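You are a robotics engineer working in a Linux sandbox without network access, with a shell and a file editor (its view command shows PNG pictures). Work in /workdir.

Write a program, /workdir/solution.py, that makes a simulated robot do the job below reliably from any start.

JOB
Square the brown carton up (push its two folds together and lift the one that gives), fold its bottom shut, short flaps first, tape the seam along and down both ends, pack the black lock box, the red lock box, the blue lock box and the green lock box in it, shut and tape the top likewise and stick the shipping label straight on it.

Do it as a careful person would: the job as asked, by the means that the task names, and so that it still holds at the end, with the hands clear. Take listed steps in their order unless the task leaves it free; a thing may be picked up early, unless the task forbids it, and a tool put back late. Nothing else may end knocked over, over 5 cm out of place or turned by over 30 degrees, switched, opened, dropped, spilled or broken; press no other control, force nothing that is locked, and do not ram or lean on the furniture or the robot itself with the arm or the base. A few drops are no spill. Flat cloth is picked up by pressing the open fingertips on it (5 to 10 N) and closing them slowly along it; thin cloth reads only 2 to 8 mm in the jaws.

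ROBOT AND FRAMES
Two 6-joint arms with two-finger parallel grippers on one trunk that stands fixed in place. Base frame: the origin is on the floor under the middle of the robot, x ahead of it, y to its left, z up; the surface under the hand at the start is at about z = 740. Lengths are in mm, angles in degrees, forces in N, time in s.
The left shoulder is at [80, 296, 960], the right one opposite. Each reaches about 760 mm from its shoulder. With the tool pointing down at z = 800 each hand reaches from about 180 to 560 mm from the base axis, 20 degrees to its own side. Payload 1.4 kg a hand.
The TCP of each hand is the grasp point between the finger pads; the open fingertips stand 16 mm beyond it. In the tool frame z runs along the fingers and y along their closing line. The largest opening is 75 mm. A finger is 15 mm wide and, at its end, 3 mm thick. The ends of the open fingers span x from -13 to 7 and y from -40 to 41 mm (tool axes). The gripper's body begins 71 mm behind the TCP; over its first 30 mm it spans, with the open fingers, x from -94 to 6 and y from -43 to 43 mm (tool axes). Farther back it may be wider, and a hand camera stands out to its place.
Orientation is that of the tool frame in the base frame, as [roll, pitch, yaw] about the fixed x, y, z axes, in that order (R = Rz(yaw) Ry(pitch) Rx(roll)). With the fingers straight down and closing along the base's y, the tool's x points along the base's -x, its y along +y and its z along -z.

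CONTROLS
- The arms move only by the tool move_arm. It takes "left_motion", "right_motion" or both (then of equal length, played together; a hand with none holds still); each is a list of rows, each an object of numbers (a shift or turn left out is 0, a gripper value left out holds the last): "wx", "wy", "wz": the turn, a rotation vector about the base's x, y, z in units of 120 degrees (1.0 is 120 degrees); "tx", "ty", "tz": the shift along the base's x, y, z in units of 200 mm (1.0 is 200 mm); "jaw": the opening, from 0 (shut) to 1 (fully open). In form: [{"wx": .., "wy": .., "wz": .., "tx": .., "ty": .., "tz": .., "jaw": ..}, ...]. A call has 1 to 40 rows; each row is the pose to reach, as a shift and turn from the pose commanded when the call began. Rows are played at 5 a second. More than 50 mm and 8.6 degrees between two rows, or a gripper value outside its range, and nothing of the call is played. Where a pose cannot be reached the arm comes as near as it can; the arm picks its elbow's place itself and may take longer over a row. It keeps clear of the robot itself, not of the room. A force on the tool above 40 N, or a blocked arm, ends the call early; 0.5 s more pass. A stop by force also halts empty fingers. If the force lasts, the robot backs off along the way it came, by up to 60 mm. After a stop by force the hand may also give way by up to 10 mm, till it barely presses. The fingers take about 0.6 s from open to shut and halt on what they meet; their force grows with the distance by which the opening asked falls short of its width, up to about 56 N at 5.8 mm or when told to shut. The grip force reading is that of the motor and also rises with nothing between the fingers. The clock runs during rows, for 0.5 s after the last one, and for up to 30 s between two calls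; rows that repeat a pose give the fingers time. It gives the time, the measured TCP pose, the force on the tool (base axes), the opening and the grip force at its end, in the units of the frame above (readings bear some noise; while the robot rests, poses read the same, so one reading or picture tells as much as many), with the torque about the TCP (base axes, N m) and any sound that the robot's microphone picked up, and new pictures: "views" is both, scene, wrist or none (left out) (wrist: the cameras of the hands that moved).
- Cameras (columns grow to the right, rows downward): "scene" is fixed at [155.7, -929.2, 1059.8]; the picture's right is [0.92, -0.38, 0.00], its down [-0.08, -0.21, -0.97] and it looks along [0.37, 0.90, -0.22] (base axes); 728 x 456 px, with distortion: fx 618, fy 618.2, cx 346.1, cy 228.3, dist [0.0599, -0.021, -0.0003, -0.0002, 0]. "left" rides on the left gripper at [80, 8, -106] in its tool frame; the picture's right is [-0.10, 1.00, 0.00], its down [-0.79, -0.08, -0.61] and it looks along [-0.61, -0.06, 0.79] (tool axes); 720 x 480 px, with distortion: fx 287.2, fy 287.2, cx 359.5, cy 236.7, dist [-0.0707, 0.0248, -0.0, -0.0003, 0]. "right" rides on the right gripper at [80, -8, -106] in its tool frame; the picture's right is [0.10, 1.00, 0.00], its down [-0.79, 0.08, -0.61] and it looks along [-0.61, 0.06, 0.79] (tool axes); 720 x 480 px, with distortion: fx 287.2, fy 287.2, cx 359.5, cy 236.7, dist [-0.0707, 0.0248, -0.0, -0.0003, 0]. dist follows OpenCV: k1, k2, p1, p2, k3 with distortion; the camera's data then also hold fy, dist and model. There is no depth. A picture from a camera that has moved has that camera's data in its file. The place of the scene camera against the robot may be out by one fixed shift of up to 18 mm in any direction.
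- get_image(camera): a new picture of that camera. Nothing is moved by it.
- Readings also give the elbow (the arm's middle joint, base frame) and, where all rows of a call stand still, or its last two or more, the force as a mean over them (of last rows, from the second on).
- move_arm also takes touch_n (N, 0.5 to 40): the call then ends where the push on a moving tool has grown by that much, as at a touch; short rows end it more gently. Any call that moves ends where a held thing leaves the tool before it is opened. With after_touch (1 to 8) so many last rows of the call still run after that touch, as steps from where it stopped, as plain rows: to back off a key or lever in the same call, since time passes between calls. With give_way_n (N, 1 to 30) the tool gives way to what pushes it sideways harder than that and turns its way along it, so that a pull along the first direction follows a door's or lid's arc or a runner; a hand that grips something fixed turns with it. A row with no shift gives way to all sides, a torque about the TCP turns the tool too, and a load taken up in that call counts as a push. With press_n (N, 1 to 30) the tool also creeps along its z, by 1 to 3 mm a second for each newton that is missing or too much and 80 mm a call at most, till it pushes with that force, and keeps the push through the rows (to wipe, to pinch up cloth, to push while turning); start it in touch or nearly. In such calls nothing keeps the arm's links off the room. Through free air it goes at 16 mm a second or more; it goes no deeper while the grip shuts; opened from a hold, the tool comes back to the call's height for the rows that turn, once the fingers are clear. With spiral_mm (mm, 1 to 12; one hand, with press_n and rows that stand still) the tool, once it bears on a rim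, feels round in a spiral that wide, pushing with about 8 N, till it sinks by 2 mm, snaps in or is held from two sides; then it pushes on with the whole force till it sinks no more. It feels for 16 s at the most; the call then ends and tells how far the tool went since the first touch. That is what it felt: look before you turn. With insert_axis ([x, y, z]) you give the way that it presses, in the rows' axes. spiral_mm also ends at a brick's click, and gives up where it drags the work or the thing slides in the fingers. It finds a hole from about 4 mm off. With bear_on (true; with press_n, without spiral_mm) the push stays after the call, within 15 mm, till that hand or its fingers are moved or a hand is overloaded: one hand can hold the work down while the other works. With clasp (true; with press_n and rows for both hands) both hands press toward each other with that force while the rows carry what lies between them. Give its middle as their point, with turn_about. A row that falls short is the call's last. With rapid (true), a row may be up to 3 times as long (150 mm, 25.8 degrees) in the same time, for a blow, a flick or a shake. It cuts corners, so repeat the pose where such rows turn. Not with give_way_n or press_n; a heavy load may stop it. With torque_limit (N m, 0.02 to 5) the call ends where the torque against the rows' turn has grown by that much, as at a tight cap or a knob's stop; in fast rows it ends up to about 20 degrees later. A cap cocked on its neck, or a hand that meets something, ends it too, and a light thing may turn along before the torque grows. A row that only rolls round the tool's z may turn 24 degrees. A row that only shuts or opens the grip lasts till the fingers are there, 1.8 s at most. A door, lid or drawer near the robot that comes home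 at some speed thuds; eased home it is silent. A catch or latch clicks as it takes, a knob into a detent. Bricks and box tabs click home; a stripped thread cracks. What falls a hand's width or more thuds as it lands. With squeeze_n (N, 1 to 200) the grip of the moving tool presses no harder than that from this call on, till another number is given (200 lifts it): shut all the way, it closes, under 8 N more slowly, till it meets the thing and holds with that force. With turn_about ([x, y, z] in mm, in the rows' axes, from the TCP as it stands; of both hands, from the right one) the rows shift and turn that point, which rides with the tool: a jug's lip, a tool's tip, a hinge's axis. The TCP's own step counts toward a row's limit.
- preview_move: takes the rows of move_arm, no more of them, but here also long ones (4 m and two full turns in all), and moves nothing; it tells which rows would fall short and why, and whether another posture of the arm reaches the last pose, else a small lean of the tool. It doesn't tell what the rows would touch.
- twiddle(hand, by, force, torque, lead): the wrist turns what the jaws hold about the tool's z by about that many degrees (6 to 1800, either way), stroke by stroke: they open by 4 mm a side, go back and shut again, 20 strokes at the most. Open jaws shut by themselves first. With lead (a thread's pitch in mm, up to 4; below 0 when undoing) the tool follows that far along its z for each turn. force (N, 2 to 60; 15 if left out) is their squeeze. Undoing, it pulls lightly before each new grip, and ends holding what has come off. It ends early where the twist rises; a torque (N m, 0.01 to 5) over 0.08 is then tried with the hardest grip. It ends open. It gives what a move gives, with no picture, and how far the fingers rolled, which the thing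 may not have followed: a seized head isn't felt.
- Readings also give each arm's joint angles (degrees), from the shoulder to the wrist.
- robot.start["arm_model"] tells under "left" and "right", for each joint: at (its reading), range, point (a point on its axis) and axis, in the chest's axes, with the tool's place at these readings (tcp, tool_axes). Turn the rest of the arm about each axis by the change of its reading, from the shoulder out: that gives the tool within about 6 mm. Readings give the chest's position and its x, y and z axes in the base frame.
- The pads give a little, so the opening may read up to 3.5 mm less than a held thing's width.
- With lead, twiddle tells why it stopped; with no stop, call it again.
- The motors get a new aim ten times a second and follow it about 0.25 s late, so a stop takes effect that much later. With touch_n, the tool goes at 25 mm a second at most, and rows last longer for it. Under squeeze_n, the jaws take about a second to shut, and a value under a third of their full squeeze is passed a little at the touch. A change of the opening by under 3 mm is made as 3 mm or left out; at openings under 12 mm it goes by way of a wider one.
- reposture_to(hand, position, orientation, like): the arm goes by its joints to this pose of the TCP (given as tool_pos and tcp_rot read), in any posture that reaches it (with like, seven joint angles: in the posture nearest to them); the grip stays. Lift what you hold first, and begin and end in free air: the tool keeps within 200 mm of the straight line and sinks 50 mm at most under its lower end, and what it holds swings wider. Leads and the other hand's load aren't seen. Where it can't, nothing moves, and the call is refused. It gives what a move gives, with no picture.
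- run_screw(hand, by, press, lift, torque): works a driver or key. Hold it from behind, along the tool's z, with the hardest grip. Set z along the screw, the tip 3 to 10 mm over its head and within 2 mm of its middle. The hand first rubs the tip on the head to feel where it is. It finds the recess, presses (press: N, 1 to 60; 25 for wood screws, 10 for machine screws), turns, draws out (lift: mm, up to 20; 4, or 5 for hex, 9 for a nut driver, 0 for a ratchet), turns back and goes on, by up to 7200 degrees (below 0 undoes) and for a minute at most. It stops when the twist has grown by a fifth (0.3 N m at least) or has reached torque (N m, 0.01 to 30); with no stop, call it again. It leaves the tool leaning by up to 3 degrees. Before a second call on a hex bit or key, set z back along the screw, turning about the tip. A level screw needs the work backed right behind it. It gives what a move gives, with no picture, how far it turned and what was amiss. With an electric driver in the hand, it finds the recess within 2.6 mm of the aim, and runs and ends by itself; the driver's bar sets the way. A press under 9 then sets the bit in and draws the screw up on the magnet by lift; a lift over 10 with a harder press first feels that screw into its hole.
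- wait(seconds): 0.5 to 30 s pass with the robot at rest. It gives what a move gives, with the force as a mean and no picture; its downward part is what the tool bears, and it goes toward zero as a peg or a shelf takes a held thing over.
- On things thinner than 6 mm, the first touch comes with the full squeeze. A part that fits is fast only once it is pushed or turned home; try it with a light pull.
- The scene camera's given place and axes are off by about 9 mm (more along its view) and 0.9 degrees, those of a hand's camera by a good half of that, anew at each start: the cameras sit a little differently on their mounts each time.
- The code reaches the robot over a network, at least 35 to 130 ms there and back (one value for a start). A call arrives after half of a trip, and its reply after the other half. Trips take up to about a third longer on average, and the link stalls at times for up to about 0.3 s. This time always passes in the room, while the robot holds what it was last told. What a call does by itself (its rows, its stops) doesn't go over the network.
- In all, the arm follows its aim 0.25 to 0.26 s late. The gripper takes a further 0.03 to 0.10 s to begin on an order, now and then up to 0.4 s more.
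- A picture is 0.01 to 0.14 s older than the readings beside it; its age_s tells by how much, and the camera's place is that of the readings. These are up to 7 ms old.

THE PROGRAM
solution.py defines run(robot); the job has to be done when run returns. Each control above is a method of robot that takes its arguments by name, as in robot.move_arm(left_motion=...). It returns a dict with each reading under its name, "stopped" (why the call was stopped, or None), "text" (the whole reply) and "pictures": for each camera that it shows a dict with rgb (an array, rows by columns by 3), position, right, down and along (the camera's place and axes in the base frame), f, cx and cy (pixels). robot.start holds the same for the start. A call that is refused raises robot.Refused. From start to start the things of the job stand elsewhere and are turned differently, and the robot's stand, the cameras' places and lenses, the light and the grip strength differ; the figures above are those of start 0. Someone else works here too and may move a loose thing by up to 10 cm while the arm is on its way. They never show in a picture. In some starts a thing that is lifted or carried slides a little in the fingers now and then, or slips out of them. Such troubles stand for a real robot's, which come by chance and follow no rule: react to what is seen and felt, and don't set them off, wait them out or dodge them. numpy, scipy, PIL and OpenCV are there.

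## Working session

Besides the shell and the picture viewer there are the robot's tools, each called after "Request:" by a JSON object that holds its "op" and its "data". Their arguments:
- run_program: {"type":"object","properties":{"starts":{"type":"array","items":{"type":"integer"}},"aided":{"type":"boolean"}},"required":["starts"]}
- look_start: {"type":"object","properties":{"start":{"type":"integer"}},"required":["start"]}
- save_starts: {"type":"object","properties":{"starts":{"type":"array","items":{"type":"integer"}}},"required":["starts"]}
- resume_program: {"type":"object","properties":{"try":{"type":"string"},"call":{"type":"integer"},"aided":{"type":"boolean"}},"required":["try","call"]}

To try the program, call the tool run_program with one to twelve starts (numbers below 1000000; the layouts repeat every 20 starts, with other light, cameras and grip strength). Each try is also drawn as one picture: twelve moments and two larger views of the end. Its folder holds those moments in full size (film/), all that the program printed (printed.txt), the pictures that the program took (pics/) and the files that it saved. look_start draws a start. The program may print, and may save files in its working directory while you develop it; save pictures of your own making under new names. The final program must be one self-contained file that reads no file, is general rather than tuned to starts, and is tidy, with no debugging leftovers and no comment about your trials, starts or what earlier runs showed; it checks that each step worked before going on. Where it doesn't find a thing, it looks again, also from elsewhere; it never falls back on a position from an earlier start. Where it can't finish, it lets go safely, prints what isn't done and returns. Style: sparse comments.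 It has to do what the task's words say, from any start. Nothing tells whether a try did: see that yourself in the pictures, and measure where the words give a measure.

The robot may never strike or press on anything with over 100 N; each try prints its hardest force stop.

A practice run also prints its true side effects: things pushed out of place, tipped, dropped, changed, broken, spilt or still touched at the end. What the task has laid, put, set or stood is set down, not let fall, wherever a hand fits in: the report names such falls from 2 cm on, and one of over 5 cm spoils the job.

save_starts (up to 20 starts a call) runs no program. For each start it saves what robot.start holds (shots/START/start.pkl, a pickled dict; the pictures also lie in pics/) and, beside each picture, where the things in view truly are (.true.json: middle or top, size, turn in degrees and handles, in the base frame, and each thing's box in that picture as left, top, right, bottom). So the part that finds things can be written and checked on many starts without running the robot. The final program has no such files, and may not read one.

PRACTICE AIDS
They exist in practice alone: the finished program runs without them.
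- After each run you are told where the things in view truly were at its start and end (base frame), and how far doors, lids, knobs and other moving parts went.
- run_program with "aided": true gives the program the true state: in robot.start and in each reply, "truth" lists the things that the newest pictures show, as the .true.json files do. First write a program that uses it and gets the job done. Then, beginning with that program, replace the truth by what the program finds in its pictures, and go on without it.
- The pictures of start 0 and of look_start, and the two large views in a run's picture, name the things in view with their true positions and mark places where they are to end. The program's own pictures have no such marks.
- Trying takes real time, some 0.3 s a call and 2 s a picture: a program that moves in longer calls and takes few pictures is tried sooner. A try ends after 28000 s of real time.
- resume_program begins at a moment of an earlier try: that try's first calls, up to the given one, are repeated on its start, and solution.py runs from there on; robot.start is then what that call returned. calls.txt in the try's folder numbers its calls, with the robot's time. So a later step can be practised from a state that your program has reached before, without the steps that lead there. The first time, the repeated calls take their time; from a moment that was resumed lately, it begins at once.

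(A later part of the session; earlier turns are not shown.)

```bash
cd /workdir && cat dev/job.py
```

```text
LONG, WIDE, TALL, FLAP, CARD = 223., 153., 91., 75., 3.5
SIDES = (0, 90, 180, 270)


def carton_pose(x, y, yaw, height=None):
    """The middle of the carton's walls, z toward the end that is worked on: standing, or (no height) lying with that end toward the robot."""
    if height is None:
        return pose([x, y, TABLE + (WIDE + CARD) / 2], turn(Z, yaw) @ turn(Y, -90))
    return pose([x, y, TABLE + height], turn(Z, yaw))


def flap_pose(side, angle):
    """A flap's frame in the carton's: origin on its crease, z toward its edge, x outward. Side is the wall's bearing."""
    across, up = (WIDE / 2, TALL / 2) if side % 180 == 0 else (LONG / 2, TALL / 2 - CARD)
    return pose(R=turn(Z, side)) @ pose([across, 0, up], turn(-Y, angle))


LOOKS = ((330, 330, 1010, 0, 12, 0), (300, 400, 1000, 40, 15, 0), (330, 300, 980, -50, 20, 0), (400, 330, 940, -75, 40, 0),
         (430, 200, 980, -20, 30, -25), (380, 60, 960, -30, 20, 10), (420, 120, 960, 35, 25, 0), (320, 120, 1030, -10, 30, 0),
         (330, 240, 920, 0, 25, -30))


class Job(Body):
    def survey(self):
        """Pictures of the table from many sides, which also tell how the arms truly stand."""
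        views = [self.view(h) for h in HANDS]
        for i in range(len(LOOKS)):
            paths = {}
            for h, k in (('right', i), ('left', (i + 5) % len(LOOKS))):
                x, y, z, yaw, tilt, side = LOOKS[k]
                s = SIDE[h]
                paths[h] = self.between(h, self.arms[h].q, ik(h, pose([x, y * s, z], facing(yaw * s, tilt, side * s)))[0])
            self.play(paths, hold=2, jaw={h: 0 for h in HANDS}, views='wrist')
            views += [self.view(h) for h in HANDS]
        self.fit = calibrate(views, self.arms)
        return views

    def square(self, C):
        """C: the flat carton's lower long wall, x toward the top flaps, y toward the fold at its end."""
        self.blocks['carton'] = block(C, [-122, -262, 0], [122, 112, 13])
        tilt, side, roll, y = combinations([28, 36, 45], np.arange(-50, 31, 10), [90, -90], [10, 40, 70, 95])
        way = np.array([[-135, 0, 40], [-135, 0, 6], [-116, 0, 6], [-114, 0, 3]])
        pins = C @ tip_at(way + y[:, None, None] * Y, facing(0, tilt, side, roll)[:, None])
        i, score = self.best('left', pins, ('carton', 'table'), 0, 4 * (roll > 0) - tilt / 10 - np.abs(side + 15) / 8 - np.abs(y - 40) / 30)
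        print('pin', tilt[i], side[i], roll[i], y[i], score)
        if score < 0:
            raise Failed('no room to hold the flat carton down')
        pin = pins[i]

        def on_wall(angle, x, R):
            angle = np.asarray(angle, float)
            c, s = np.cos(np.radians(angle)), np.sin(np.radians(angle))
            r, out = np.interp(angle, [0, 45, 90, 110], [154.5, 149, 142, 138]), np.interp(angle, [0, 6, 45, 90], [1, 6, 7, 6])
            p = np.stack([0 * c, -109.5 - r * c - out * s, 4 + r * s - out * c], -1)
            return C @ tip_at(p + x * X, turn(X, np.interp(angle, [20, 90], [0, 10])) @ R)

        self.travel(left=pin[0], jaw={'left': 0})
        self.go(left=pin[1], speed=60)
        self.go(left=pin[2], speed=25)
        self.go(left=pin[3], speed=5, push={'left': -12 * Z})
        tilt, side, yaw, x = combinations([-10, 0, 10, 20, 30, 40], [3, 10], [-30, -15, 0, 15, 30], [-30, -15, 0, 15, 30])
        R = facing(yaw, tilt, side)
        arcs = on_wall([0, 10, 30, 60, 90, 115, 135], x[:, None, None], R[:, None])
        i, score = self.best('right', arcs, ('carton', 'table'), 0, -np.abs(yaw) / 6 - np.abs(tilt - 10) / 12 - np.abs(x + 15) / 20, False)
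        print('lift', tilt[i], side[i], yaw[i], x[i], score)
        if score < 0:
            raise Failed('no room to lift the fold of the carton')
        at = lambda *angles: on_wall(angles, x[i], R[i])
        start = shifted(at(0)[0], -6 * C[:3, 1])
        self.travel(right=shifted(start, 65 * Z), jaw={'right': 0})
        self.go(right=start, speed=60)
        self.go(right=at(0), speed=10, push={'right': 4 * unit(pin[3, :3, 3] * [1, 1, 0] - start[:3, 3] * [1, 1, 0])})
        self.go(right=at(6, 12, 20, 30), speed=35)
        self.go(right=at(40, 50, 60), speed=60, push={'right': C[:3, 1]})
        self.state()
        top, low = 133, 60
        for attempt in range(5):
            self.go(right=at(*np.linspace(low, top, 8)[1:]), speed=110, hold=25, push={'right': -Z})
            self.state()
            low = 62
            self.go(right=at(*np.linspace(top, low, 8)[1:]), speed=70, hold=2, push={'right': 0 * Z})
            self.state()
            angle = self.wall_angle()
            if angle > 87:
                break
            top = min(top + (90 - angle) * .5, 145)
        self.go(left=shifted(pin[3], -70 * pin[3, :3, 2]), right=shifted(self.right.goal, 40 * Z), push={'left': 0 * Z})
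        del self.blocks['carton']
        self.put_carton(carton_pose(*C[:2, 3], bearing(C[:3, 0])))

    def put_carton(self, K, flaps=(0, 0, 0, 0), below=FLAP):
        self.carton, self.flaps, self.below = K, dict(zip(SIDES, flaps)), below
        self.blocks['carton inside'] = block(K, [-WIDE / 2, -LONG / 2, -TALL / 2 - below], [WIDE / 2, LONG / 2, TALL / 2])
        for side, angle in self.flaps.items():
            half = (LONG if side % 180 == 0 else WIDE) / 2
            self.blocks[f'carton wall {side}'] = block(K @ flap_pose(side, 0), [-2, -half, -TALL - below], [2, half, 0])
            self.blocks[f'carton flap {side:03}'] = block(K @ flap_pose(side, angle), [-2, 2 - half, 0], [2, half - 2, FLAP])

    def outline(self):
        return np.transpose(combinations([-WIDE / 2 - 2, WIDE / 2 + 2], [-LONG / 2 - 2, LONG / 2 + 2], [-TALL / 2 - self.below, TALL / 2 + FLAP]))

    def ranked(self, h, T, skip=(), width=None, bonus=0., alone=True, most=15, count=200):
        """The tool paths T[i] that are within reach and free, best first, with their scores."""
        room = np.minimum(self.arms[h].room(T).min(1), 15)
        steady = np.abs(np.diff(ik(h, T)[0], axis=1)).max((1, 2), initial=0) < 45
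        order = np.argsort(-room - bonus)
        order = order[((room > 2) & steady)[order]]
        found = []
        for k in range(0, min(len(order), 1600), 40):
            i = order[k:k + 40]
            gap = self.clearance(h, T[i], skip, width, alone).min(1)
            found += [(min(r, g / most * 15) + b, j) for j, r, g, b in zip(i, room[i], gap, (bonus + 0 * room)[i]) if g > 0]
            if len(found) >= count:
                break
        return sorted(found, reverse=True)

    def pair(self, paths, ranks, widths=(0, 0)):
        """Of two hands' ranked paths, the best two that keep apart."""
        pairs = sorted(((a + b, i, j) for a, i in ranks['left'] for b, j in ranks['right']), reverse=True)
        pairs = np.array(pairs[:60] + pairs[60::max(len(pairs) // 240, 1)]).reshape(-1, 3)
        best = (-999, None, None)
        for k in range(0, len(pairs), 20):
            score, i, j = pairs[k:k + 20].T
            i, j = i.astype(int), j.astype(int)
            gap = self.arm_gap(paths['left'][i], paths['right'][j], widths).min(1)
            score = np.where(gap > 4, score + np.minimum(gap, 20), -999)
            best = max(best, (score.max(), i[score.argmax()], j[score.argmax()]), key=lambda b: b[0])
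        return best

    def on_flap(self, side, angles, along, R, r=60.):
        """Tool poses with the shut fingertips on the outside of a flap."""
        F = self.carton @ flap_pose(side, np.asarray(angles, float))
        return tip_at(apply(F, np.stack(np.broadcast_arrays(6., along, r), -1)), R, [-1.5, 0, 12])

    def fold_pair(self, sides, top):
        angles = np.r_[-22, -22, np.linspace(0, top, 6)]
        inward, sideways, roll, along, change = combinations(np.arange(-40, 41, 10), np.arange(-40, 41, 10), np.arange(0, 360, 30), [0], [0, .5])
        lean = 1 - change[:, None] * np.clip(angles / top, 0, 1)
        R = turn(Y, inward[:, None] * lean) @ turn(X, sideways[:, None] * lean) @ (DOWN @ turn(Z, roll))[:, None]
        bonus = -np.abs(inward - 10) / 10 - np.abs(sideways) / 10 - np.abs(along) / 20
        options = []
        for order in (sides, sides[::-1]):
            paths, ranks = {}, {}
            for h, side in zip(HANDS, order):
                paths[h] = self.on_flap(side, angles, along[:, None], self.carton[:3, :3] @ turn(Z, side) @ R)
                paths[h][:, 0, 2, 3] += 40
                ranks[h] = self.ranked(h, paths[h], ('carton inside', *(f'carton flap {s:03}' for s in sides)), 0, bonus, count=60)
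            score, i, j = self.pair(paths, ranks)
            print(order, score, len(ranks['left']), len(ranks['right']), [(inward[k], sideways[k], roll[k], along[k], change[k]) for k in (i, j) if k is not None])
            options.append((score, order, i, j))
        score, order, i, j = max(options, key=lambda o: o[0])
        if i is None:
            raise Failed('no room to fold the flaps')

        def at(*angles):
            out = {}
            for h, side, k in zip(HANDS, order, (i, j)):
                lean = 1 - change[k] * np.clip(np.array(angles) / top, 0, 1)
                R = turn(Y, inward[k] * lean) @ turn(X, sideways[k] * lean) @ DOWN @ turn(Z, roll[k])
                out[h] = self.on_flap(side, angles, along[k], self.carton[:3, :3] @ turn(Z, side) @ R)
            return out
        self.pushing = dict(zip(HANDS, order))
        return at

    def bend(self, at, angles, force):
        """Pushes two flaps over step by step, each time with the force that the last step took."""
        forces = {h: force for h in HANDS}
        for a in angles:
            inward = {h: -(self.carton @ flap_pose(side, a))[:3, 0] for h, side in self.pushing.items()}
            self.go(**at(a), speed=45, push={h: inward[h] * forces[h] for h in HANDS}, hold=1)
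            felt = np.mean([self.arms[h].exerted() @ inward[h] for h in HANDS])
            forces = {h: np.clip(.5 * forces[h] + .5 * felt, .5 * force, 2 * force) for h in HANDS}
            self.state(self.count, a, round(felt, 1), [(self.arms[h].tip - apply(self.arms[h].goal, TIP)) @ (self.carton @ flap_pose(side, a))[:3, :3] for h, side in self.pushing.items()])

    def best(self, h, T, skip=(), width=None, bonus=0., alone=True):
        """Of the tool paths T[i], the index and score of the one with most room to joint limits and to things."""
        room = self.arms[h].room(T).min(1)
        score = np.where(room > 2, np.minimum(room, 15), -999.)
        for i in np.argsort(-score - bonus)[:300]:
            if score[i] > 0:
                jump = np.abs(np.diff(ik(h, T[i])[0], axis=0)).max(initial=0)
                score[i] = min(score[i], self.clearance(h, T[i], skip, width, alone).min()) + 1000 - 99 * (jump > 45)
        score = score - 1000
        i = np.argmax(score + bonus)
        return i, score[i]

    def stand_up(self, goal, sag=4.):
        """Takes the lying carton by its upper long flap, lets it swing under the hand and stands it at the goal."""
        K, t = self.carton, np.linspace(0, 1, 9)[1:]
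        corners = self.outline()
        start = bearing(K[:3, 1]) - 90
        y, swing, roll, off, way_round = combinations([-50, -25, 0, 25, 50], np.arange(-45, 46, 15), [90, -90], [0, -10, -20], [0, 1])
        yaws = (bearing(goal[:3, 0]) - start) % 180 - np.array([[0], [180]])
        path = pose(blend(K, goal, t)[:, :3, 3], turn(Z, start + np.interp(t, [.2, 1], [0, 1]) * yaws) @ turn(Y, 90 * t - 90))
        path = shifted(path, (TABLE + np.interp(t, [.3, .6], [0, 15]) - apply(path[:, :, None], corners)[..., 2].min(-1))[..., None] * Z)
        ends = pose(goal[:3, 3], path[:, -1:, :3, :3])
        bend = np.interp(t, [0, .4], [-12, -sag])
        grips = pose(y[:, None] * Y + 54 * Z, turn(X, swing) @ DOWN @ turn(Z, roll))
        first = K @ pose(flap_pose(0, 0)[:3, 3]) @ pose(54 * Z, turn(-Y, off)) @ pose(-54 * Z) @ grips
        carried = (np.concatenate([path, ends, ends], 1) @ flap_pose(0, np.r_[bend, -sag, 0]))[way_round] @ grips[:, None]
        ways = np.concatenate([(first @ pose(-55 * Z))[:, None], first[:, None], carried, carried[:, -1:] @ pose(-45 * Z)], 1)
        found = {h: self.best(h, ways, 'carton', 20, off / 4 - np.abs(y) / 20 - np.abs(swing) / 20) for h in HANDS}
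        h = max(HANDS, key=lambda h: found[h][1] + off[found[h][0]] / 4)
        i, score = found[h]
        print('stand', found, h, y[i], swing[i], roll[i], off[i], yaws[way_round[i]])
        if score < 0:
            for h in HANDS:
                r = self.arms[h].room(ways); print(h, (r > 0).sum(0), r[r.min(1).argmax()])
            raise Failed('no way to stand the carton up')
        way = ways[i]
        self.travel(**{h: way[0]}, jaw={h: 36})
        self.go(**{h: way[1]}, speed=60)
        self.stay(h, jaw={h: 0}, hold=4, squeeze_n=25)
        self.state()
        self.go(**{h: way[2:-3]}, speed=100, spin=30, hold=3)
        self.state()
        self.go(**{h: way[-3]}, speed=30)
        self.state()
        self.go(**{h: way[-2]}, spin=20, hold=2)
        self.state()
        self.stay(h, jaw={h: 36}, hold=3)
        self.go(**{h: way[-1]}, speed=80)
        self.state()
```

```bash
cd /workdir && cat dev/fold.py dev/gun.py dev/space.py
```

```text
SHORT_STEPS = np.array([-22, -22, 0, 20, 35, 50, 70, 90, 105, 118])
LONG_STEPS = np.array([5, 5, 30, 45, 58, 70, 80, 90])
PINCH_STEPS = np.array([0, 15, 30, 40, 48, 56])
FOOT = np.array([-52, 0, -16.5])
SHORT_FLAPS = ('carton inside', 'carton flap 090', 'carton flap 270')


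class FoldJob(GunJob):
    def set_flaps(self, *flaps):
        self.put_carton(self.carton, flaps, self.below)

    def flap_ways(self, side, angles, along):
        """Ways of pushing a flap through these angles with the shut fingertips, and how good each is."""
        inward, sideways, roll, change = combinations(np.arange(-40, 41, 10), np.arange(-45, 46, 15), np.arange(0, 360, 30), [0, .5])
        lean = 1 - change[:, None] * np.clip(angles / angles[-1], 0, 1)
        R = turn(Y, inward[:, None] * lean) @ turn(X, sideways[:, None] * lean) @ (DOWN @ turn(Z, roll))[:, None]
        ways = self.on_flap(side, angles, along, self.carton[:3, :3] @ turn(Z, side) @ R)
        ways[:, 0, 2, 3] += 40
        self.info = np.c_[inward, sideways, roll, change]
        return ways, -np.abs(inward - 25 + angles[2]) / 6 - np.abs(sideways) / 15

    def foot_ways(self, side):
        """Ways of pressing both short flaps down with the long edge of the fingers, leaving room for one long flap."""
        lean, way_round, skew, x = combinations(np.arange(-40, 41, 10), [90, -90], [-20, -10, 0, 10, 20], [-10, -20, -30])
        R = turn(Y, lean) @ turn(Z, way_round + skew) @ DOWN @ turn(Y, 34)
        feet = self.carton @ pose(R=turn(Z, side)) @ tip_at(x[:, None] * X + (TALL / 2 - 8) * Z, R, FOOT)
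        self.info = np.c_[lean, way_round, skew, x]
        return shifted(feet[:, None], np.array([95, 45, 0, 0, 0, 0, 30, 95])[:, None] * Z), -np.abs(lean) / 10 - np.abs(skew) / 10

    def pinch_ways(self, side):
        """Ways of taking a flap by a corner, turning it inward and letting it go."""
        end, y, swing, roll = combinations([1, -1], [70, 80, 90, 98], np.arange(30, 81, 10), [90, -90])
        grips = pose(np.c_[0 * y, end * y, 0 * y + 56], turn(X, -end * swing) @ DOWN @ turn(Z, roll))
        ways = self.carton @ flap_pose(side, np.r_[0, PINCH_STEPS, PINCH_STEPS[2]]) @ grips[:, None]
        ways[:, [0, -1]] = ways[:, [0, -1]] @ pose(-65 * Z)
        self.info = np.c_[end, y, swing, roll]
        return ways, -np.abs(y - 80) / 10

    def plan_long(self):
        options = []
        for side in (0, 180):
            ways, bonus = self.pinch_ways(side); wi = self.info
            feet, ease = self.foot_ways(side); fi = self.info
            self.set_flaps(-5, 98, -5, 98)
            ranks = {'left': self.ranked('left', ways, ('carton inside', f'carton flap {side:03}'), 4, bonus, most=6, count=80)}
            self.set_flaps(*np.roll([42, 90, -10, 90], side // 90))
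            ranks['right'] = self.ranked('right', feet, SHORT_FLAPS, 0, ease, most=8, count=40)
            score, i, j = self.pair({'right': feet, 'left': ways[:, [0, 1, 1, 2, 3, 4, 4, 4]]}, ranks)
            if i is not None:
                options.append((score, side, ways[i], feet[j], wi[i], fi[j]))
        self.set_flaps(0, 70, 0, 70)
        return sorted(options, key=lambda o: -o[0])

    def plan_pair(self, sides, angles, alongs):
        options, skip = [], ('carton inside', *(f'carton flap {side:03}' for side in sides))
        for order in (sides, sides[::-1]):
            for along in alongs:
                paths, ranks, info = {}, {}, {}
                for h, side in zip(HANDS, order):
                    paths[h], bonus = self.flap_ways(side, angles, along if side == sides[0] else -along)
                    ranks[h] = self.ranked(h, paths[h], skip, 0, bonus, count=60)
                score, i, j = self.pair(paths, ranks)
                if i is not None:
                    options.append((score, dict(zip(HANDS, order)), {'left': paths['left'][i], 'right': paths['right'][j]}, along, self.info[i], self.info[j]))
        return sorted(options, key=lambda o: -o[0])

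    def bear(self, side, angle, force, drag=0.):
        """A force across a flap, with a share along it that presses the carton on the table."""
        return -force * (self.carton @ flap_pose(side, angle))[:3, :3] @ [1, 0, drag]

    def push_pair(self, sides, angles, forces, alongs=(0,)):
        """Two fingertips push opposite flaps over, so that their forces on the carton cancel."""
        self.park(*HANDS)
        self.locate()
        options = self.plan_pair(sides, angles, alongs)
        if not options:
            raise Failed('no room to fold the flaps')
        score, sides, ways = options[0][:3]
        print(score, sides, *options[0][3:])
        at = lambda k: {h: ways[h][k] for h in HANDS}
        self.travel(**{h: shifted(T, 30 * Z) for h, T in at(0).items()}, jaw={h: 0 for h in HANDS})
        self.go(**at(slice(0, 2)), speed=80)
        self.go(**at(2), speed=40)
        for k, force in enumerate(forces, 3):
            self.go(**at(k), speed=45, push={h: self.bear(sides[h], angles[k], force) for h in HANDS}, hold=1 + 15 * (k == len(angles) - 1))
            self.state(self.count, angles[k], self.left.exerted(), self.right.exerted())
        back = np.flatnonzero(angles >= .45 * angles[-1])[::-1]
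        self.go(**at(back), speed=70, push={h: 0 * Z for h in HANDS})
        self.go(**{h: shifted(T, 70 * Z) for h, T in at(back[-1]).items()})
        self.state(self.count, 'free')

    def fold_short(self):
        self.push_pair((90, 270), SHORT_STEPS, (4.5, 4.5, 4.5, 3.5, 2.5, 2.5, 2.5))
        self.set_flaps(0, 70, 0, 70)

    def fold_long(self):
        self.park(*HANDS)
        self.locate()
        options = self.plan_long()
        if not options:
            raise Failed('no room to fold the long flaps')
        score, side, pinch, foot = options[0][:4]
        print(score, side, *options[0][4:])
        self.travel(left=pinch[0], right=foot[0], jaw={'right': 0, 'left': 30})
        self.right.point = FOOT
        self.go(left=pinch[1], right=foot[1], speed=60)
        self.go(left=pinch[1], right=foot[2], speed=40, push={'right': -4 * Z}, jaw={'left': 0}, squeeze_n=30, hold=2)
        self.state(self.count, 'foot', self.right.exerted())
        self.go(left=pinch[2:5], spin=20, push={'left': -3 * Z}, hold=1)
        self.go(right=foot[-1], speed=80, push={'right': 0 * Z})
        self.right.point = TIP
        self.finish_pinch(pinch)
        self.set_flaps(*np.roll([30, 86, 0, 86], side // 90))
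        self.park('right')
        self.locate()
        side = 180 - side
        ways, bonus = self.pinch_ways(side)
        self.set_flaps(*np.roll([0, 98, 30, 98], side // 90))
        found = self.ranked('left', ways, ('carton inside', f'carton flap {side:03}'), 4, bonus, False, 6)
        if not found:
            raise Failed('no room to fold the last flap')
        pinch = ways[found[0][1]]
        print(found[0], self.info[found[0][1]])
        self.travel(left=pinch[0], jaw={'left': 30})
        self.go(left=pinch[1], speed=60)
        self.stay('left', jaw={'left': 0}, hold=4)
        self.go(left=pinch[2:5], spin=20, push={'left': -3 * Z})
        self.finish_pinch(pinch)
        self.set_flaps(30, 86, 30, 86)
        self.push_pair((0, 180), LONG_STEPS, (3.5, 5, 5, 5, 7), (-30, 0, 30, 60))
        self.set_flaps(50, 88, 50, 88)

    def finish_pinch(self, way):
        self.go(left=way[5:7], spin=20, hold=8)
        self.state(self.count, 'turned')
        self.go(left=way[5:2:-1], spin=25, push={'left': 0 * Z})
        self.stay('left', jaw={'left': 26}, hold=2)
        self.go(left=way[7], speed=60)
        self.state(self.count, 'let go')

    def hold_shut(self):
        """The left hand presses both long flaps down, a finger on either side of the seam."""
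        self.locate()
        tilt, way_round, y = combinations(np.arange(0, 56, 5), [90, -90], [60, 75, 90])
        R = turn(-X, tilt) @ turn(Z, way_round) @ DOWN
        ways = self.carton @ tip_at(y[:, None, None] * Y + (TALL / 2 + np.array([85, 45, 20, 2]))[:, None] * Z, R[:, None], [0, 0, 15])
        found = self.ranked('left', ways, ('carton inside', 'carton flap', 'carton wall'), 60, -np.abs(tilt - 30) / 10 + y / 30, False)
        if not found:
            raise Failed('no room to hold the flaps shut')
        i = found[0][1]
        print(found[0], tilt[i], way_round[i], y[i])
        self.travel(left=ways[i, 0], jaw={'left': 60})
        self.go(left=ways[i, 1], speed=60)
        self.go(left=ways[i, 2], speed=30, push={'left': -7 * Z})
        self.state(self.count, self.left.exerted())
        self.go(left=ways[i, 3], speed=30, push={'left': -15 * Z}, hold=3, views='scene')
        self.set_flaps(90, 90, 90, 90)
        self.state(self.count, 'held', self.left.exerted())


ROLLER, GUN_MASS = np.array([141.5, -51.5, 30.]), .44
GUN_BALLS = np.array([[35 + 38 * np.cos(a), 7 + 38 * np.sin(a), z, 18] for a in np.arange(0, 6.2, .63) for z in (17, 43)] +
                     [[x, -19, 29, 20] for x in (-135, -105, -75, -45)] +
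                     [[x, y, z, 13] for x, y in ((141.5, -51.5), (120, -35), (100, -25)) for z in (13, 30, 47)])


def gun_on(S, along, up, lean):
    """The gun with its roller's axle at a place over the seam S, leaning forward from the upright."""
    along, up, lean = np.broadcast_arrays(along, up, np.asarray(lean, float))
    return S @ pose(np.stack([along, 0 * along, up], -1), turn(Y, lean) @ np.array([[0, -1, 0], [0, 0, 1], [-1, 0, 0.]])) @ pose(-ROLLER)


class GunJob(Job):
    def put_gun(self, F):
        self.gun = F
        self.blocks['gun roll'] = block(F, [-19, -47, 0], [89, 61, 58])
        self.blocks['gun handle'] = block(F, [-153, -31, 0], [0, -7, 48])
        self.blocks['gun head'] = block(F, [60, -64, 0], [154, -20, 58])

    def take_gun(self, grip):
        arm, T = self.right, self.gun @ grip
        self.travel(right=T @ pose(-65 * Z), jaw={'right': 50})
        self.go(right=T, speed=70, hold=1)
        self.stay('right', jaw={'right': 0}, hold=4, squeeze_n=200)
        self.grip = grip
        arm.held = np.c_[apply(inv(grip), GUN_BALLS[:, :3]), GUN_BALLS[:, 3]]
        arm.load = (6, apply(inv(grip), [20, -8, 28]), GUN_MASS)
        arm.point = apply(inv(grip), ROLLER)
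        for name in [n for n in self.blocks if n.startswith('gun')]:
            del self.blocks[name]
        self.go(right=shifted(T, 35 * Z), speed=60, hold=1)

    def lay_gun(self, F):
        arm, T = self.right, F @ self.grip
        self.travel(right=shifted(T, 35 * Z))
        self.go(right=T, speed=40)
        arm.held, arm.load, arm.point = np.zeros((0, 4)), None, TIP
        self.stay('right', hold=1)
        self.stay('right', jaw={'right': 50}, hold=2)
        self.go(right=T @ pose(-65 * Z), speed=100)
        self.put_gun(F)

    def look(self, h, target, toward, distance=(150, 190, 230), most=60, skip=(), **options):
        """Takes a picture of a point, from as near to the wanted direction as there is room."""
        s, rng = SIDE[h], np.random.default_rng(0)
        mount = pose([80, 8 * s, -106], axes([-.61, -.06 * s, .79], x=[-.1 * s, 1, 0])) @ pose(R=turn(X, 20))
        off = rng.normal(0, 1, (3000, 3)) * rng.uniform(0, most / 2, (3000, 1))
        far = rng.choice(distance, 3000)
        R = turn(off) @ axes(-unit(toward), x=np.cross(toward, [.3, .5, .8])) @ turn(Z, rng.uniform(0, 360, 3000))
        T = pose(target - R[:, :, 2] * far[:, None], R) @ inv(mount)
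        bonus = -np.degrees(np.arccos(np.clip(-R[:, :, 2] @ unit(toward), -1, 1))) / 2 - far / 20 - apart(T, self.arms[h].goal)[1] / 30
        found = self.ranked(h, T[:, None], skip, None, bonus, False, count=30)
        if not found:
            raise Failed(f'no place for the {h} camera')
        self.travel(**{h: T[found[0][1]]}, skip=skip, hold=2, views='wrist', **options)
        return self.view(h)


def finger_balls(width):
    rows = ((14, 2, 4.5, -4), (7, 2.5, 4, -11), (0, 3, 3.5, -17), (-10, 4.5, 2, -26), (-21, 6, .5, -35), (-39, 10, -3, -58), (-56, 12, -5, -88))
    return np.array([[x, s * (width / 2 + r), z, r] for z, r, a, b in rows for x in np.linspace(a, b, int((a - b) / (r + 9)) + 2) for s in (1, -1)])


def hand_balls(hand, width):
    """Spheres (x, y, z, radius) that cover the gripper and its camera, in the tool frame."""
    rail = [[x, y, -76, 11] for x in np.linspace(-84, -4, 5) for y in (-33, -11, 11, 33)]
    motor = [[-44, 0, z, 30] for z in (-112, -138, -166)] + [[-84, 0, -96, 14]]
    camera = [[x, 4 * SIDE[hand], -118, 7] for x in (-5, 15, 35, 55)] + [[88, 8 * SIDE[hand], -116, 21]]
    return np.r_[finger_balls(width), rail, motor, camera]


LINK_BALLS = ((1, [[0, 0, z, 42] for z in (70, 135, 200, 264)]), (2, [[x, 0, 63, 41] for x in (50, 100, 150, 200, 240)]),
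              (3, [[0, 0, 0, 42], [30, 0, 35, 39], [58, 0, 63, 39], [74, 0, 35, 30], [74, 0, 75, 30]]))


def balls(hand, T, on_tool):
    frames = chain(hand, ik(hand, T)[0])[:6] + [T]
    parts = [(frames[link][..., None, :, :], np.array(b, float)) for link, b in LINK_BALLS + ((6, on_tool),)]
    return np.concatenate([apply(F, b[:, :3]) for F, b in parts], -2), np.concatenate([b[:, 3] for F, b in parts])


def guarded(P, r):
    """The robot's own guard takes the links to be thicker than they are."""
    return P, r + 18 * (np.arange(len(r)) < 14)


def block(T, lo, hi):
    lo, hi = np.array(lo, float), np.array(hi, float)
    return T @ pose((lo + hi) / 2), (hi - lo) / 2


def block_gap(P, r, frame, half):
    d = np.abs(apply(inv(frame), P)) - half
    return (norm(np.maximum(d, 0), axis=-1) + np.minimum(d.max(-1), 0) - r).min(-1)


def ball_gap(P, r, Q, s):
    d = (P * P).sum(-1)[..., None] + (Q * Q).sum(-1)[..., None, :] - 2 * P @ Q.swapaxes(-1, -2)
    return (np.sqrt(np.maximum(d, 0)) - r[:, None] - s).min((-1, -2))


FURNITURE = {'table': block(pose(), [-500, -1500, 0], [1500, 1500, TABLE]),
             'platform': block(pose(), [-200, -420, 0], [145, 420, 905]),
             'trunk': block(pose(), [-200, -200, 900], [30, 200, 1500]),
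             'left foot': block(pose([60, 300, 900]), [-55, -55, 0], [55, 55, 100]),
             'right foot': block(pose([60, -300, 900]), [-55, -55, 0], [55, 55, 100])}
```

```bash
cd /workdir && cat dev/rig.py dev/e23.py dev/dry.py dev/last.sh dev/build.sh dev/lib.py
```

```text
import pickle, time, copy, threading, os
np.set_printoptions(precision=1, suppress=True, linewidth=200, legacy='1.25')
_out = open('out.txt', 'a', buffering=1)
_print = print
LIMIT = [400]


def _watch():
    while time.process_time() < LIMIT[0]:
        time.sleep(5)
    _print('watchdog', flush=True)
    os._exit(3)


threading.Thread(target=_watch, daemon=True).start()


def print(*a, **k):
    _print(*a, file=_out)


class Dev:
    """Logging and resuming."""
    quiet = False

    def resume(self, src=None, cal=None):
        self.log, self.shots = [], {}
        if src and os.path.exists(f'/workdir/runs/{src}/log2.pkl'):
            self.log = [l for l in pickle.load(open(f'/workdir/runs/{src}/log2.pkl', 'rb')) if l['reply']['time'] <= self.reply['time'] + .01]
            for h in HANDS:
                self.arms[h].__dict__.update(copy.deepcopy(self.log[-1]['arms'][h]))
            self.__dict__.update(copy.deepcopy(self.log[-1].get('memo', {})))
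            self.count = self.log[-1]['n']
            if 'seen' not in self.__dict__:
                self.seen = pickle.load(open(f'/workdir/runs/{src}/seen.pkl', 'rb'))
        elif src:
            old = [l for l in pickle.load(open(f'/workdir/runs/{src}/log.pkl', 'rb')) if l[2]['time'] <= self.reply['time'] + .01]
            self.count = old[-1][0]
            for h in HANDS:
                arm = self.arms[h]
                arm.aim = old[-1][1][h]
                arm.lead = ik(h, arm.aim)[0] - arm.q
        else:
            self.count = 0
        if cal:
            for h, p in pickle.load(open(f'/workdir/dev/{cal}.pkl', 'rb')).items():
                self.arms[h].par = p
        Body.take(self, self.reply)
        self.t0 = time.time()
        print('resumed', self.count, self.reply['time'])
        return self

    def take(self, reply):
        before = {h: self.arms[h].read for h in HANDS}
        Body.take(self, reply)
        self.count += 1
        self.__dict__.setdefault('seen', {}).update({t['name']: t for t in reply.get('truth', [])})
        extra = [k + ': ' + str(v) for k, v in reply.items() if v and not any(s in k for s in (
            'tool_pos', 'tcp_rot', 'force', 'torque', 'width', 'joint', 'elbow', 'chest', 'text', 'time', 'truth', 'pictures'))]
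        s = f"#{self.count} t={reply['time']} ({time.time() - self.t0:.0f})"
        for h, a in self.arms.items():
            if apart(before[h], a.read)[0] > .25 or np.any(a.push):
                p = apply(a.now, a.point)
                s += f" | {h[0]} {p} err {p - apply(a.goal, a.point)} F {a.exerted()} w {a.width}"
        if not self.quiet or extra:
            print(s, *extra)
        memo = {k: v for k, v in self.__dict__.items() if k in getattr(self, 'MEMO', ())}
        self.log.append({'n': self.count, 'arms': {h: copy.deepcopy(a.__dict__) for h, a in self.arms.items()}, 'memo': copy.deepcopy(memo),
                         'reply': {k: v for k, v in reply.items() if k not in ('pictures', 'text')}})
        for h in reply.get('pictures') or {}:
            if h in HANDS:
                self.shots[self.count, h] = {k: v for k, v in self.view(h).__dict__.items() if k not in ('rgb', 'free')} | {'width': self.arms[h].width}
                cv2.imwrite(f'c{self.count:03d}_{h}.png', reply['pictures'][h]['rgb'][..., 2::-1])
            else:
                cv2.imwrite(f'c{self.count:03d}_{h}.png', reply['pictures'][h]['rgb'][..., 2::-1])

    def save(self):
        pickle.dump(self.log, open('log2.pkl', 'wb'))
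        pickle.dump(self.shots, open('shots.pkl', 'wb'))

    def truth(self):
        return {t['name'].replace('brown carton ', ''): t for t in self.reply.get('truth', [])}

    def carton_true(self, end='bottom'):
        T, P, Q = self.truth(), [], []
        s = 1 if end == 'bottom' else -1
        for n, t in T.items():
            w = n.split()
            if n == 'brown carton':
                P.append([-76.5, 0, 0]); Q.append(t['centre'])
            elif 'pivot' in t and w[0] in ('front', 'back', 'left', 'right'):
                c = {'front': [-76.5, 0, 46], 'back': [76.5, 0, 46], 'left': [0, 111.5, 42], 'right': [0, -111.5, 42]}[w[0]]
                P.append([c[0], c[1], c[2] * {'wall': 0, 'bottom': 1, 'top': -1}[w[1]]]); Q.append(t['centre' if w[1] == 'wall' else 'pivot'])
        if len(P) < 3:
            return None
        P, Q = np.array(P, float) * [s, 1, s], np.array(Q, float)
        R = Rotation.align_vectors(Q - Q.mean(0), P - P.mean(0))[0].as_matrix()
        return pose(Q.mean(0) - R @ P.mean(0), R)

    def state(self, *a):
        T, K = self.truth(), self.carton_true()
        print('    ', *a, K is not None and f"K {K[:3, 3]} yaw {bearing(K[:3, 1]) - 90:.1f}" + (f" z {K[:3, 2].round(2).tolist()}" if abs(K[2, 2]) < .9995 else ''),
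              *[''.join(w[0] for w in k.split()[:2]) + '=' + str(round(t['now'])) for k, t in sorted(T.items()) if 'now' in t and (abs(t['now']) > 2.5 and k not in ('back wall', 'left wall'))])


def looking(hand, eye, at, up=None):
    """Tool pose that puts the camera at eye, looking at a point, with the picture's top toward up."""
    s = SIDE[hand]
    mount = pose([80, 8 * s, -106], axes([-.61, -.06 * s, .79], x=[-.1 * s, 1, 0]))
    d = unit(np.subtract(at, eye))
    up = np.array([60, 300 * s, 0]) - np.multiply(eye, [1, 1, 0]) - 300 * Z if up is None else np.asarray(up, float)
    return pose(eye, axes(d, y=-up)) @ inv(mount)


class Rig(Dev, FoldJob):
    MEMO = ("end", "grip", "flaps", "below", 'carton', 'blocks', 'gun', 'boxes', 'label', 'notes', 'start', 'seen')

    def things(self, start=None):
        T = pickle.load(open('/workdir/dev/layouts.pkl', 'rb'))[start % 20] if start is not None else self.seen
        for n, t in T.items():
            F = pose([*t['centre'][:2], TABLE], turn(Z, t['yaw'])) if 'yaw' in t and 'centre' in t else None
            if 'lock box' in n and 'goal' not in n:
                self.blocks[n] = block(F, [-48, -28, 0], [48, 28, 36])
            elif 'leaflet' in n:
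                self.blocks['leaflet'] = block(F, [-t['size'][0] / 2, -t['size'][1] / 2, 0], [t['size'][0] / 2, t['size'][1] / 2, 270])
            elif 'shipping label' in n and 'goal' not in n:
                self.blocks['feeder'] = block(F, [-60, -57, 0], [60, 96, 77])
            elif 'gun' in n:
                self.gun = F
                self.blocks['gun roll'] = block(F, [-19, -47, 0], [89, 61, 58])
                self.blocks['gun handle'] = block(F, [-153, -31, 0], [0, -7, 48])
                self.blocks['gun head'] = block(F, [60, -64, 0], [154, -20, 58])

    def locate(self):
        K = self.carton_true(getattr(self, 'end', 'bottom'))
        if K is not None and K[2, 2] > .9:
            self.put_carton(carton_pose(*K[:2, 3], wrap(bearing(K[:3, 1]) - 90, 180), TALL / 2 + self.below), list(self.flaps.values()), self.below)

    def wall_angle(self):
        return 180 - self.truth()['back wall']['now']

    def flat_frame(self):
        t = self.truth()['brown carton']
        return pose([*t['centre'][:2], TABLE], turn(Z, t['yaw'] + 90))


def run(robot):
    g = Rig(robot).resume(*SRC)
    try:
        main(g)
    except Failed as e:
        print('FAILED', e)
    finally:
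        g.save()


SRC = ('042_start0', None)


def main(g):
    g.quiet = True
    g.put_carton(g.carton_true(), (0, 70, 0, 70))
    g.fold_long()
    g.park(*HANDS)
    g.take_gun(pose([-66, -19, 24], facing(0, 0)))
    g.lay_gun(pose([400, -490, TABLE], turn(Z, 60)))
    g.take_gun(pose([-47, -19, 24], facing(0, 25, 0, 180)))
    g.state(g.count, 'gun', g.truth().get('blue tape gun'), g.right.now @ inv(g.grip))
    g.hold_shut()
# dry run of an experiment against a perfect robot: prints reach failures
import os, sys
os.makedirs('/tmp/dry', exist_ok=True); os.chdir('/tmp/dry')
open('out.txt','w').close()
exec(open('/workdir/solution.py').read())
class Fake:
    Refused = Exception
    def __init__(s):
        src = SRC[0]; n = int(sys.argv[1])
        if os.path.exists(f'/workdir/runs/{src}/log2.pkl'):
            l = [l for l in pickle.load(open(f'/workdir/runs/{src}/log2.pkl','rb')) if l['n']==n][0]; s.start = dict(l['reply']); s.aim = {h: l['arms'][h]['aim'] for h in HANDS}
        else:
            l = [l for l in pickle.load(open(f'/workdir/runs/{src}/log.pkl','rb')) if l[0]==n][0]; s.start = dict(l[2]); s.aim = dict(l[1])
        s.r = dict(s.start)
    def move_arm(s, **a):
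        r = dict(s.r); r.pop('pictures', None)
        for h in HANDS:
            if h+'_motion' in a:
                row = a[h+'_motion'][-1]; A = s.aim[h]
                s.aim[h] = pose(A[:3,3]+200*np.array([row['tx'],row['ty'],row['tz']]), turn(120*np.array([row['wx'],row['wy'],row['wz']]))@A[:3,:3])
                T = fk(h, G[0].arms[h].q)
                r[h+'_tool_pos'] = list(T[:3,3]); r[h+'_tcp_rot'] = list(Rotation.from_matrix(T[:3,:3]).as_euler('xyz', degrees=True))
                n = len(a[h+'_motion'])
        r['time'] = round(r['time']+n*.2+.6,1); r['stopped']=None
        s.r = r
        return r
G=[None]
def _view(self, h):
    s = SIDE[h]; M = self.arms[h].read @ pose([80, 8 * s, -106], axes([-.61, -.06 * s, .79], x=[-.1 * s, 1, 0]))
    v = View({'right': M[:3,0], 'down': M[:3,1], 'along': M[:3,2], 'position': M[:3,3], 'rgb': np.zeros((480,720,3),np.uint8), 'f': 287., 'cx': 360., 'cy': 237.}, h, self.arms[h].read, self.arms[h].width)
    v.T = self.arms[h].camera(v.read, v.told)
    return v
Body.view = _view
g = G[0] = Rig(Fake()).resume(*SRC)
try: main(g)
except Failed as e: print('FAILED', e)
except Exception as e:
    import traceback; print(traceback.format_exc()[-600:])
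L=open('out.txt').read().splitlines()
_print('\n'.join(l[:170] for l in (L if len(sys.argv)>2 else [l for l in L if not l.startswith(('#','     '))][-25:]+L[-2:])), flush=True)
os._exit(0)
#!/bin/bash
# last.sh cols scale cam [crop]: montage of the last run's pictures and its log
cd /workdir; R=$(ls -dt runs/*/ | head -1); echo $R; cat $R/out.txt | cut -c1-250; tail -n 8 $R/printed.txt | cut -c1-300
F=$(ls $R/c[0-9]*${3:-}.png 2>/dev/null | sed "s/\$/${4:-}/"); [ -n "$F" ] && python3 dev/mont.py v/m.png ${1:-3} ${2:-0.66} $F; true
#!/bin/bash
cd /workdir/dev; cat core.py vision.py space.py motion.py job.py gun.py fold.py rig.py "$@" > ../solution.py; python3 -m py_compile ../solution.py
import pickle, json, glob, sys, os
exec(open('/workdir/dev/core.py').read()); exec(open('/workdir/dev/vision.py').read())
np.set_printoptions(precision=1, suppress=True, linewidth=200)
def arms_of(par):
    A={h:ArmModel(h) for h in HANDS}
    for h in HANDS: A[h].par=par[h]
    return A
def load_views(f, arms=None):
    out=[]
    for d in pickle.load(open(f,'rb')):
        v=View.__new__(View); v.__dict__.update(d)
        if arms and v.hand: v.T=arms[v.hand].camera(v.read,v.told)
        out.append(v)
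    return out
def truth0(s):
    T={}
    for c in ['scene','left','right']:
        for t in json.load(open(f'/workdir/shots/{s%20}/pics/000_{c}.true.json'))['things']: T[t['name']]=t
    return T
def mosaic(views,z,step=1.,lo=(50,-700),hi=(950,560)):
    G=level_grid(z,step,lo,hi); S=[v.sample(G) for v in views]
    I=np.array([np.where(m[...,None],a,np.nan) for a,m in S],np.float32)
    import warnings; warnings.simplefilter('ignore')
    return np.nan_to_num(np.nanmedian(I,0)).astype(np.uint8), G
exec(open('/workdir/dev/space.py').read()); exec(open('/workdir/dev/motion.py').read())
def shots(run):
    out={}
    for (n,h),d in pickle.load(open(f'/workdir/runs/{run}/shots.pkl','rb')).items():
        f=f'/workdir/runs/{run}/c{n:03d}_{h}.png'
        if not os.path.exists(f): continue
        v=View.__new__(View); v.__dict__.update(d)
        v.rgb=np.ascontiguousarray(cv2.imread(f)[...,::-1]); v.free=np.full(v.rgb.shape[:2],255,np.uint8)
        v.hide(v.read,finger_hulls(d['width']),7); v.free[355:]=0
        out[n,h[0]]=v
    return out
def logs(run):
    return {l['n']:l for l in pickle.load(open(f'/workdir/runs/{run}/log2.pkl','rb'))}
def plane(v,T,xr,yr,step=.25,tick=10,label=''):
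    x,y=np.meshgrid(np.arange(xr[0],xr[1],step),np.arange(yr[1],yr[0],-step))
    im=v.sample(apply(T,np.dstack([x,y,0*x])))[0][...,::-1].copy()
    o=im.copy()
    for a in range(int(np.ceil(xr[0]/tick))*tick,xr[1],tick):
        u=int((a-xr[0])/step); cv2.line(o,(u,0),(u,o.shape[0]),(255,255,0),1)
    for a in range(int(np.ceil(yr[0]/tick))*tick,yr[1],tick):
        u=int((yr[1]-a)/step); cv2.line(o,(0,u),(o.shape[1],u),(255,255,0),1)
    im=cv2.addWeighted(im,.8,o,.2,0)
    for a in range(int(np.ceil(xr[0]/tick/2))*tick*2,xr[1],tick*2): cv2.putText(im,str(a),(int((a-xr[0])/step)+1,10),0,.35,(0,255,255),1)
    for a in range(int(np.ceil(yr[0]/tick/2))*tick*2,yr[1],tick*2): cv2.putText(im,str(a),(0,int((yr[1]-a)/step)-1),0,.35,(0,255,255),1)
    cv2.putText(im,label,(30,im.shape[0]-6),0,.5,(0,255,255),1)
    return im
def sheet(ims,cols,out='/workdir/v/m.png'):
    H=max(i.shape[0] for i in ims); W=max(i.shape[1] for i in ims)
    M=np.zeros(((len(ims)+cols-1)//cols*H,cols*W,3),np.uint8)
    for k,i in enumerate(ims):
        r,c=divmod(k,cols); M[r*H:r*H+i.shape[0],c*W:c*W+i.shape[1]]=i
    cv2.imwrite(out,M)
class NoRobot:
    start={'left_tool_pos':[317,236,955],'left_tcp_rot':[180,0,180],'right_tool_pos':[317,-99,961],'right_tcp_rot':[180,0,180]}
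def model():
    b=Body(NoRobot)
    for a in b.arms.values(): a.par[:]=0; a.par[12:18]=ArmModel.MEAN[12:18]
    return b
for _f in ('job','gun','fold'): exec(open(f'/workdir/dev/{_f}.py').read())
def job():
    b=FoldJob(NoRobot)
    for a in b.arms.values(): a.par[:]=0; a.par[12:18]=ArmModel.MEAN[12:18]
    return b
```

View /workdir/start0/pics/000_scene.png

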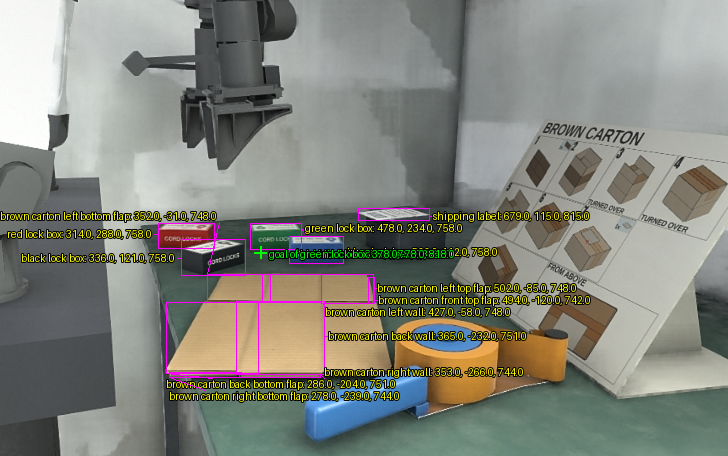

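```bash
cd /workdir && cat dev/r3.py dev/e19.py dev/e20.py; ls runs/045_start0 | head -30; cat dev/fr.py dev/mont.py
```

```text
exec(open('/workdir/dev/lib.py').read())
b=model()
ROLLER=np.array([141.5,-51.5,0])
def gun_at(S,s,z,lean):
    s,z,lean=np.broadcast_arrays(s,z,lean)
    R=turn(Y,lean.astype(float))@np.array([[0,-1,0],[0,0,1],[-1,0,0.]])
    return S@pose(np.stack([s,0*s,z],-1),R)@pose(-ROLLER)
s=np.array([-125,-125,-60,0,60,113,125,125,125.]); z=np.array([-60,0,12,12,12,12,0,-60,-60.]); lean=[5,5,10,20,35,52,52,52,35]
HD=np.arange(0,360,15.)
print(' '*14+''.join('%4d'%h for h in HD))
for rev,tilt in ((0,0),(0,30),(0,45),(0,55),(1,0),(1,25),(1,45),(1,-25)):
  grip=pose([-70+tilt/2 if not rev else -35,-19,0],facing(0,tilt,0,180*rev))
  for x,y in ((340,-40),(340,-160),(340,-260),(420,-40),(420,-160),(420,-260),(490,-100),(490,-220)):
    out=[]
    for hd in HD:
        m=99
        for top in (906,835):
            T=gun_at(pose([x,y,top],turn(Z,hd)),s,z,lean)@grip
            m=min(m,b.right.room(T).min())
            if m>-10: m=min(m,b.clearance('right',T,(),22,True).min())
        out.append('%4d'%m if m>-10 else '   .')
    if any(o.strip()!='.' for o in out): print('%d %3d %d %4d'%(rev,tilt,x,y),''.join(out))


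SRC = ('038_start0', None)


def main(g):
    S = pose([430, -160, 751], turn(Z, 110))
    def st(*a):
        t = g.truth().get('blue tape gun'); c = g.truth().get('brown carton')
        print('   ', *a, g.right.exerted() @ S[:3, :3], apply(inv(S), g.right.tip), t and (t['centre'], t['foot_top_z']), c and c['centre'], sorted(k for k in g.truth() if 'tape' in k))
    g.quiet = True
    pin = tip_at([440, 0, 748], facing(-30, 40, 0, 0))
    g.travel(left=shifted(pin, 40 * Z), skip='carton')
    g.go(left=pin, speed=30)
    g.go(left=shifted(pin, -Z), push={'left': -10 * Z}, speed=2)
    at = lambda s, z, lean: gun_on(S, s, z, lean) @ g.grip
    def mv(s, z, lean, push, pic=False, speed=30):
        g.go(right=at(s, z, lean), speed=speed, spin=15, hold=1, push={'right': S[:3, :3] @ push}, views='scene' if pic else None); st(g.count, s, z, lean)
    mv(-100, 25, 20, [0, 0, 0], True)
    mv(-100, 12, 20, [0, 0, 0])
    mv(-100, 12, 20, [0, 0, -6], True)
    for s in (-90, -80, -70, -55, -40):
        mv(s, 12, 20, [0, 0, -6], s == -40)
    mv(-20, 25, 20, [0, 0, 0])
    mv(0, 40, 20, [0, 0, 0], True)
    mv(20, 45, 20, [0, 0, 0], True)
    mv(10, 40, 20, [0, 0, 0], True)
    mv(20, 40, 20, [0, 0, 0])
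    for lean in (10, 0, -10, -20, -30):
        mv(20, 40, lean, [0, 0, 0], True)
    mv(40, 50, -30, [0, 0, 0], True)
    mv(50, 80, -20, [0, 0, 0], True)


SRC = ('038_start0', None)


def main(g):
    g.park('left')
    g.travel(right=pose([350, -90, 830], turn(Z, 100)) @ g.grip)
    G = g.right.now @ inv(g.grip)
    for d in ([0, 0, 1], [1, 0, .7], [0, -1, .5], [.5, 1, .7], [0, 1, .4], [1, 1, .2], [1, -1, .2], [1, 0, -.2]):
        try:
            v = g.look('left', apply(G, [130, -40, 30]), G[:3, :3] @ d, (120, 150, 190))
            print(d, apply(inv(G), v.T[:3, 3]))
        except Failed as e:
            print(d, e)
c094_scene.png
calls.txt
film
film.png
log2.pkl
out.txt
pics
printed.txt
shots.pkl
solution.py
exec(open('/workdir/dev/lib.py').read())
np.set_printoptions(precision=2)
for run in sys.argv[1:]:
  L=pickle.load(open(f'runs/{run}/log.pkl','rb'))
  for h in HANDS:
    D=[];S=[]
    for k,(n,aim,r) in enumerate(L):
        if k==0: continue
        M=pose(r[h+'_tool_pos'],Rotation.from_euler('xyz',r[h+'_tcp_rot'],degrees=True).as_matrix())
        S.append(ik(h,aim[h])[0]-ik(h,L[k-1][1][h])[0]); D.append(ik(h,aim[h])[0]-ik(h,M)[0])
    D=np.array(D);S=np.array(S)
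    if abs(S).sum()<100: continue
    out=[]
    for j in range(6):
        m=abs(S[:,j])>3
        x=np.linalg.lstsq(np.c_[np.sign(S[m,j]),np.ones(m.sum())],D[m,j],rcond=None)[0]
        out.append(np.r_[x,np.std(D[m,j]-x[0]*np.sign(S[m,j]))])
    print(run,h,*out)
import sys, cv2, numpy as np
# mont.py out cols scale [rot] files...
out, cols, sc = sys.argv[1], int(sys.argv[2]), float(sys.argv[3])
fs = sys.argv[4:]
ims = []
for f in fs:
    crop = None
    if '@' in f:
        f, c = f.split('@'); crop = list(map(int, c.split(',')))
    im = cv2.imread(f)
    if im is None: print('missing', f); continue
    if crop: im = im[crop[1]:crop[3], crop[0]:crop[2]]
    im = cv2.resize(im, None, fx=sc, fy=sc, interpolation=cv2.INTER_CUBIC if sc > 1 else cv2.INTER_AREA)
    cv2.putText(im, f.split('/')[-1][:-4] + ' ' + (f.split('/')[-3] if f.count('/') > 1 else ''), (4, 14), 0, 0.45, (0, 255, 255), 1, cv2.LINE_AA)
    ims.append(im)
H = max(i.shape[0] for i in ims); W = max(i.shape[1] for i in ims)
rows = (len(ims) + cols - 1) // cols
M = np.zeros((rows * H, cols * W, 3), np.uint8)
for k, i in enumerate(ims):
    r, c = divmod(k, cols); M[r*H:r*H+i.shape[0], c*W:c*W+i.shape[1]] = i
cv2.imwrite(out, M)
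```

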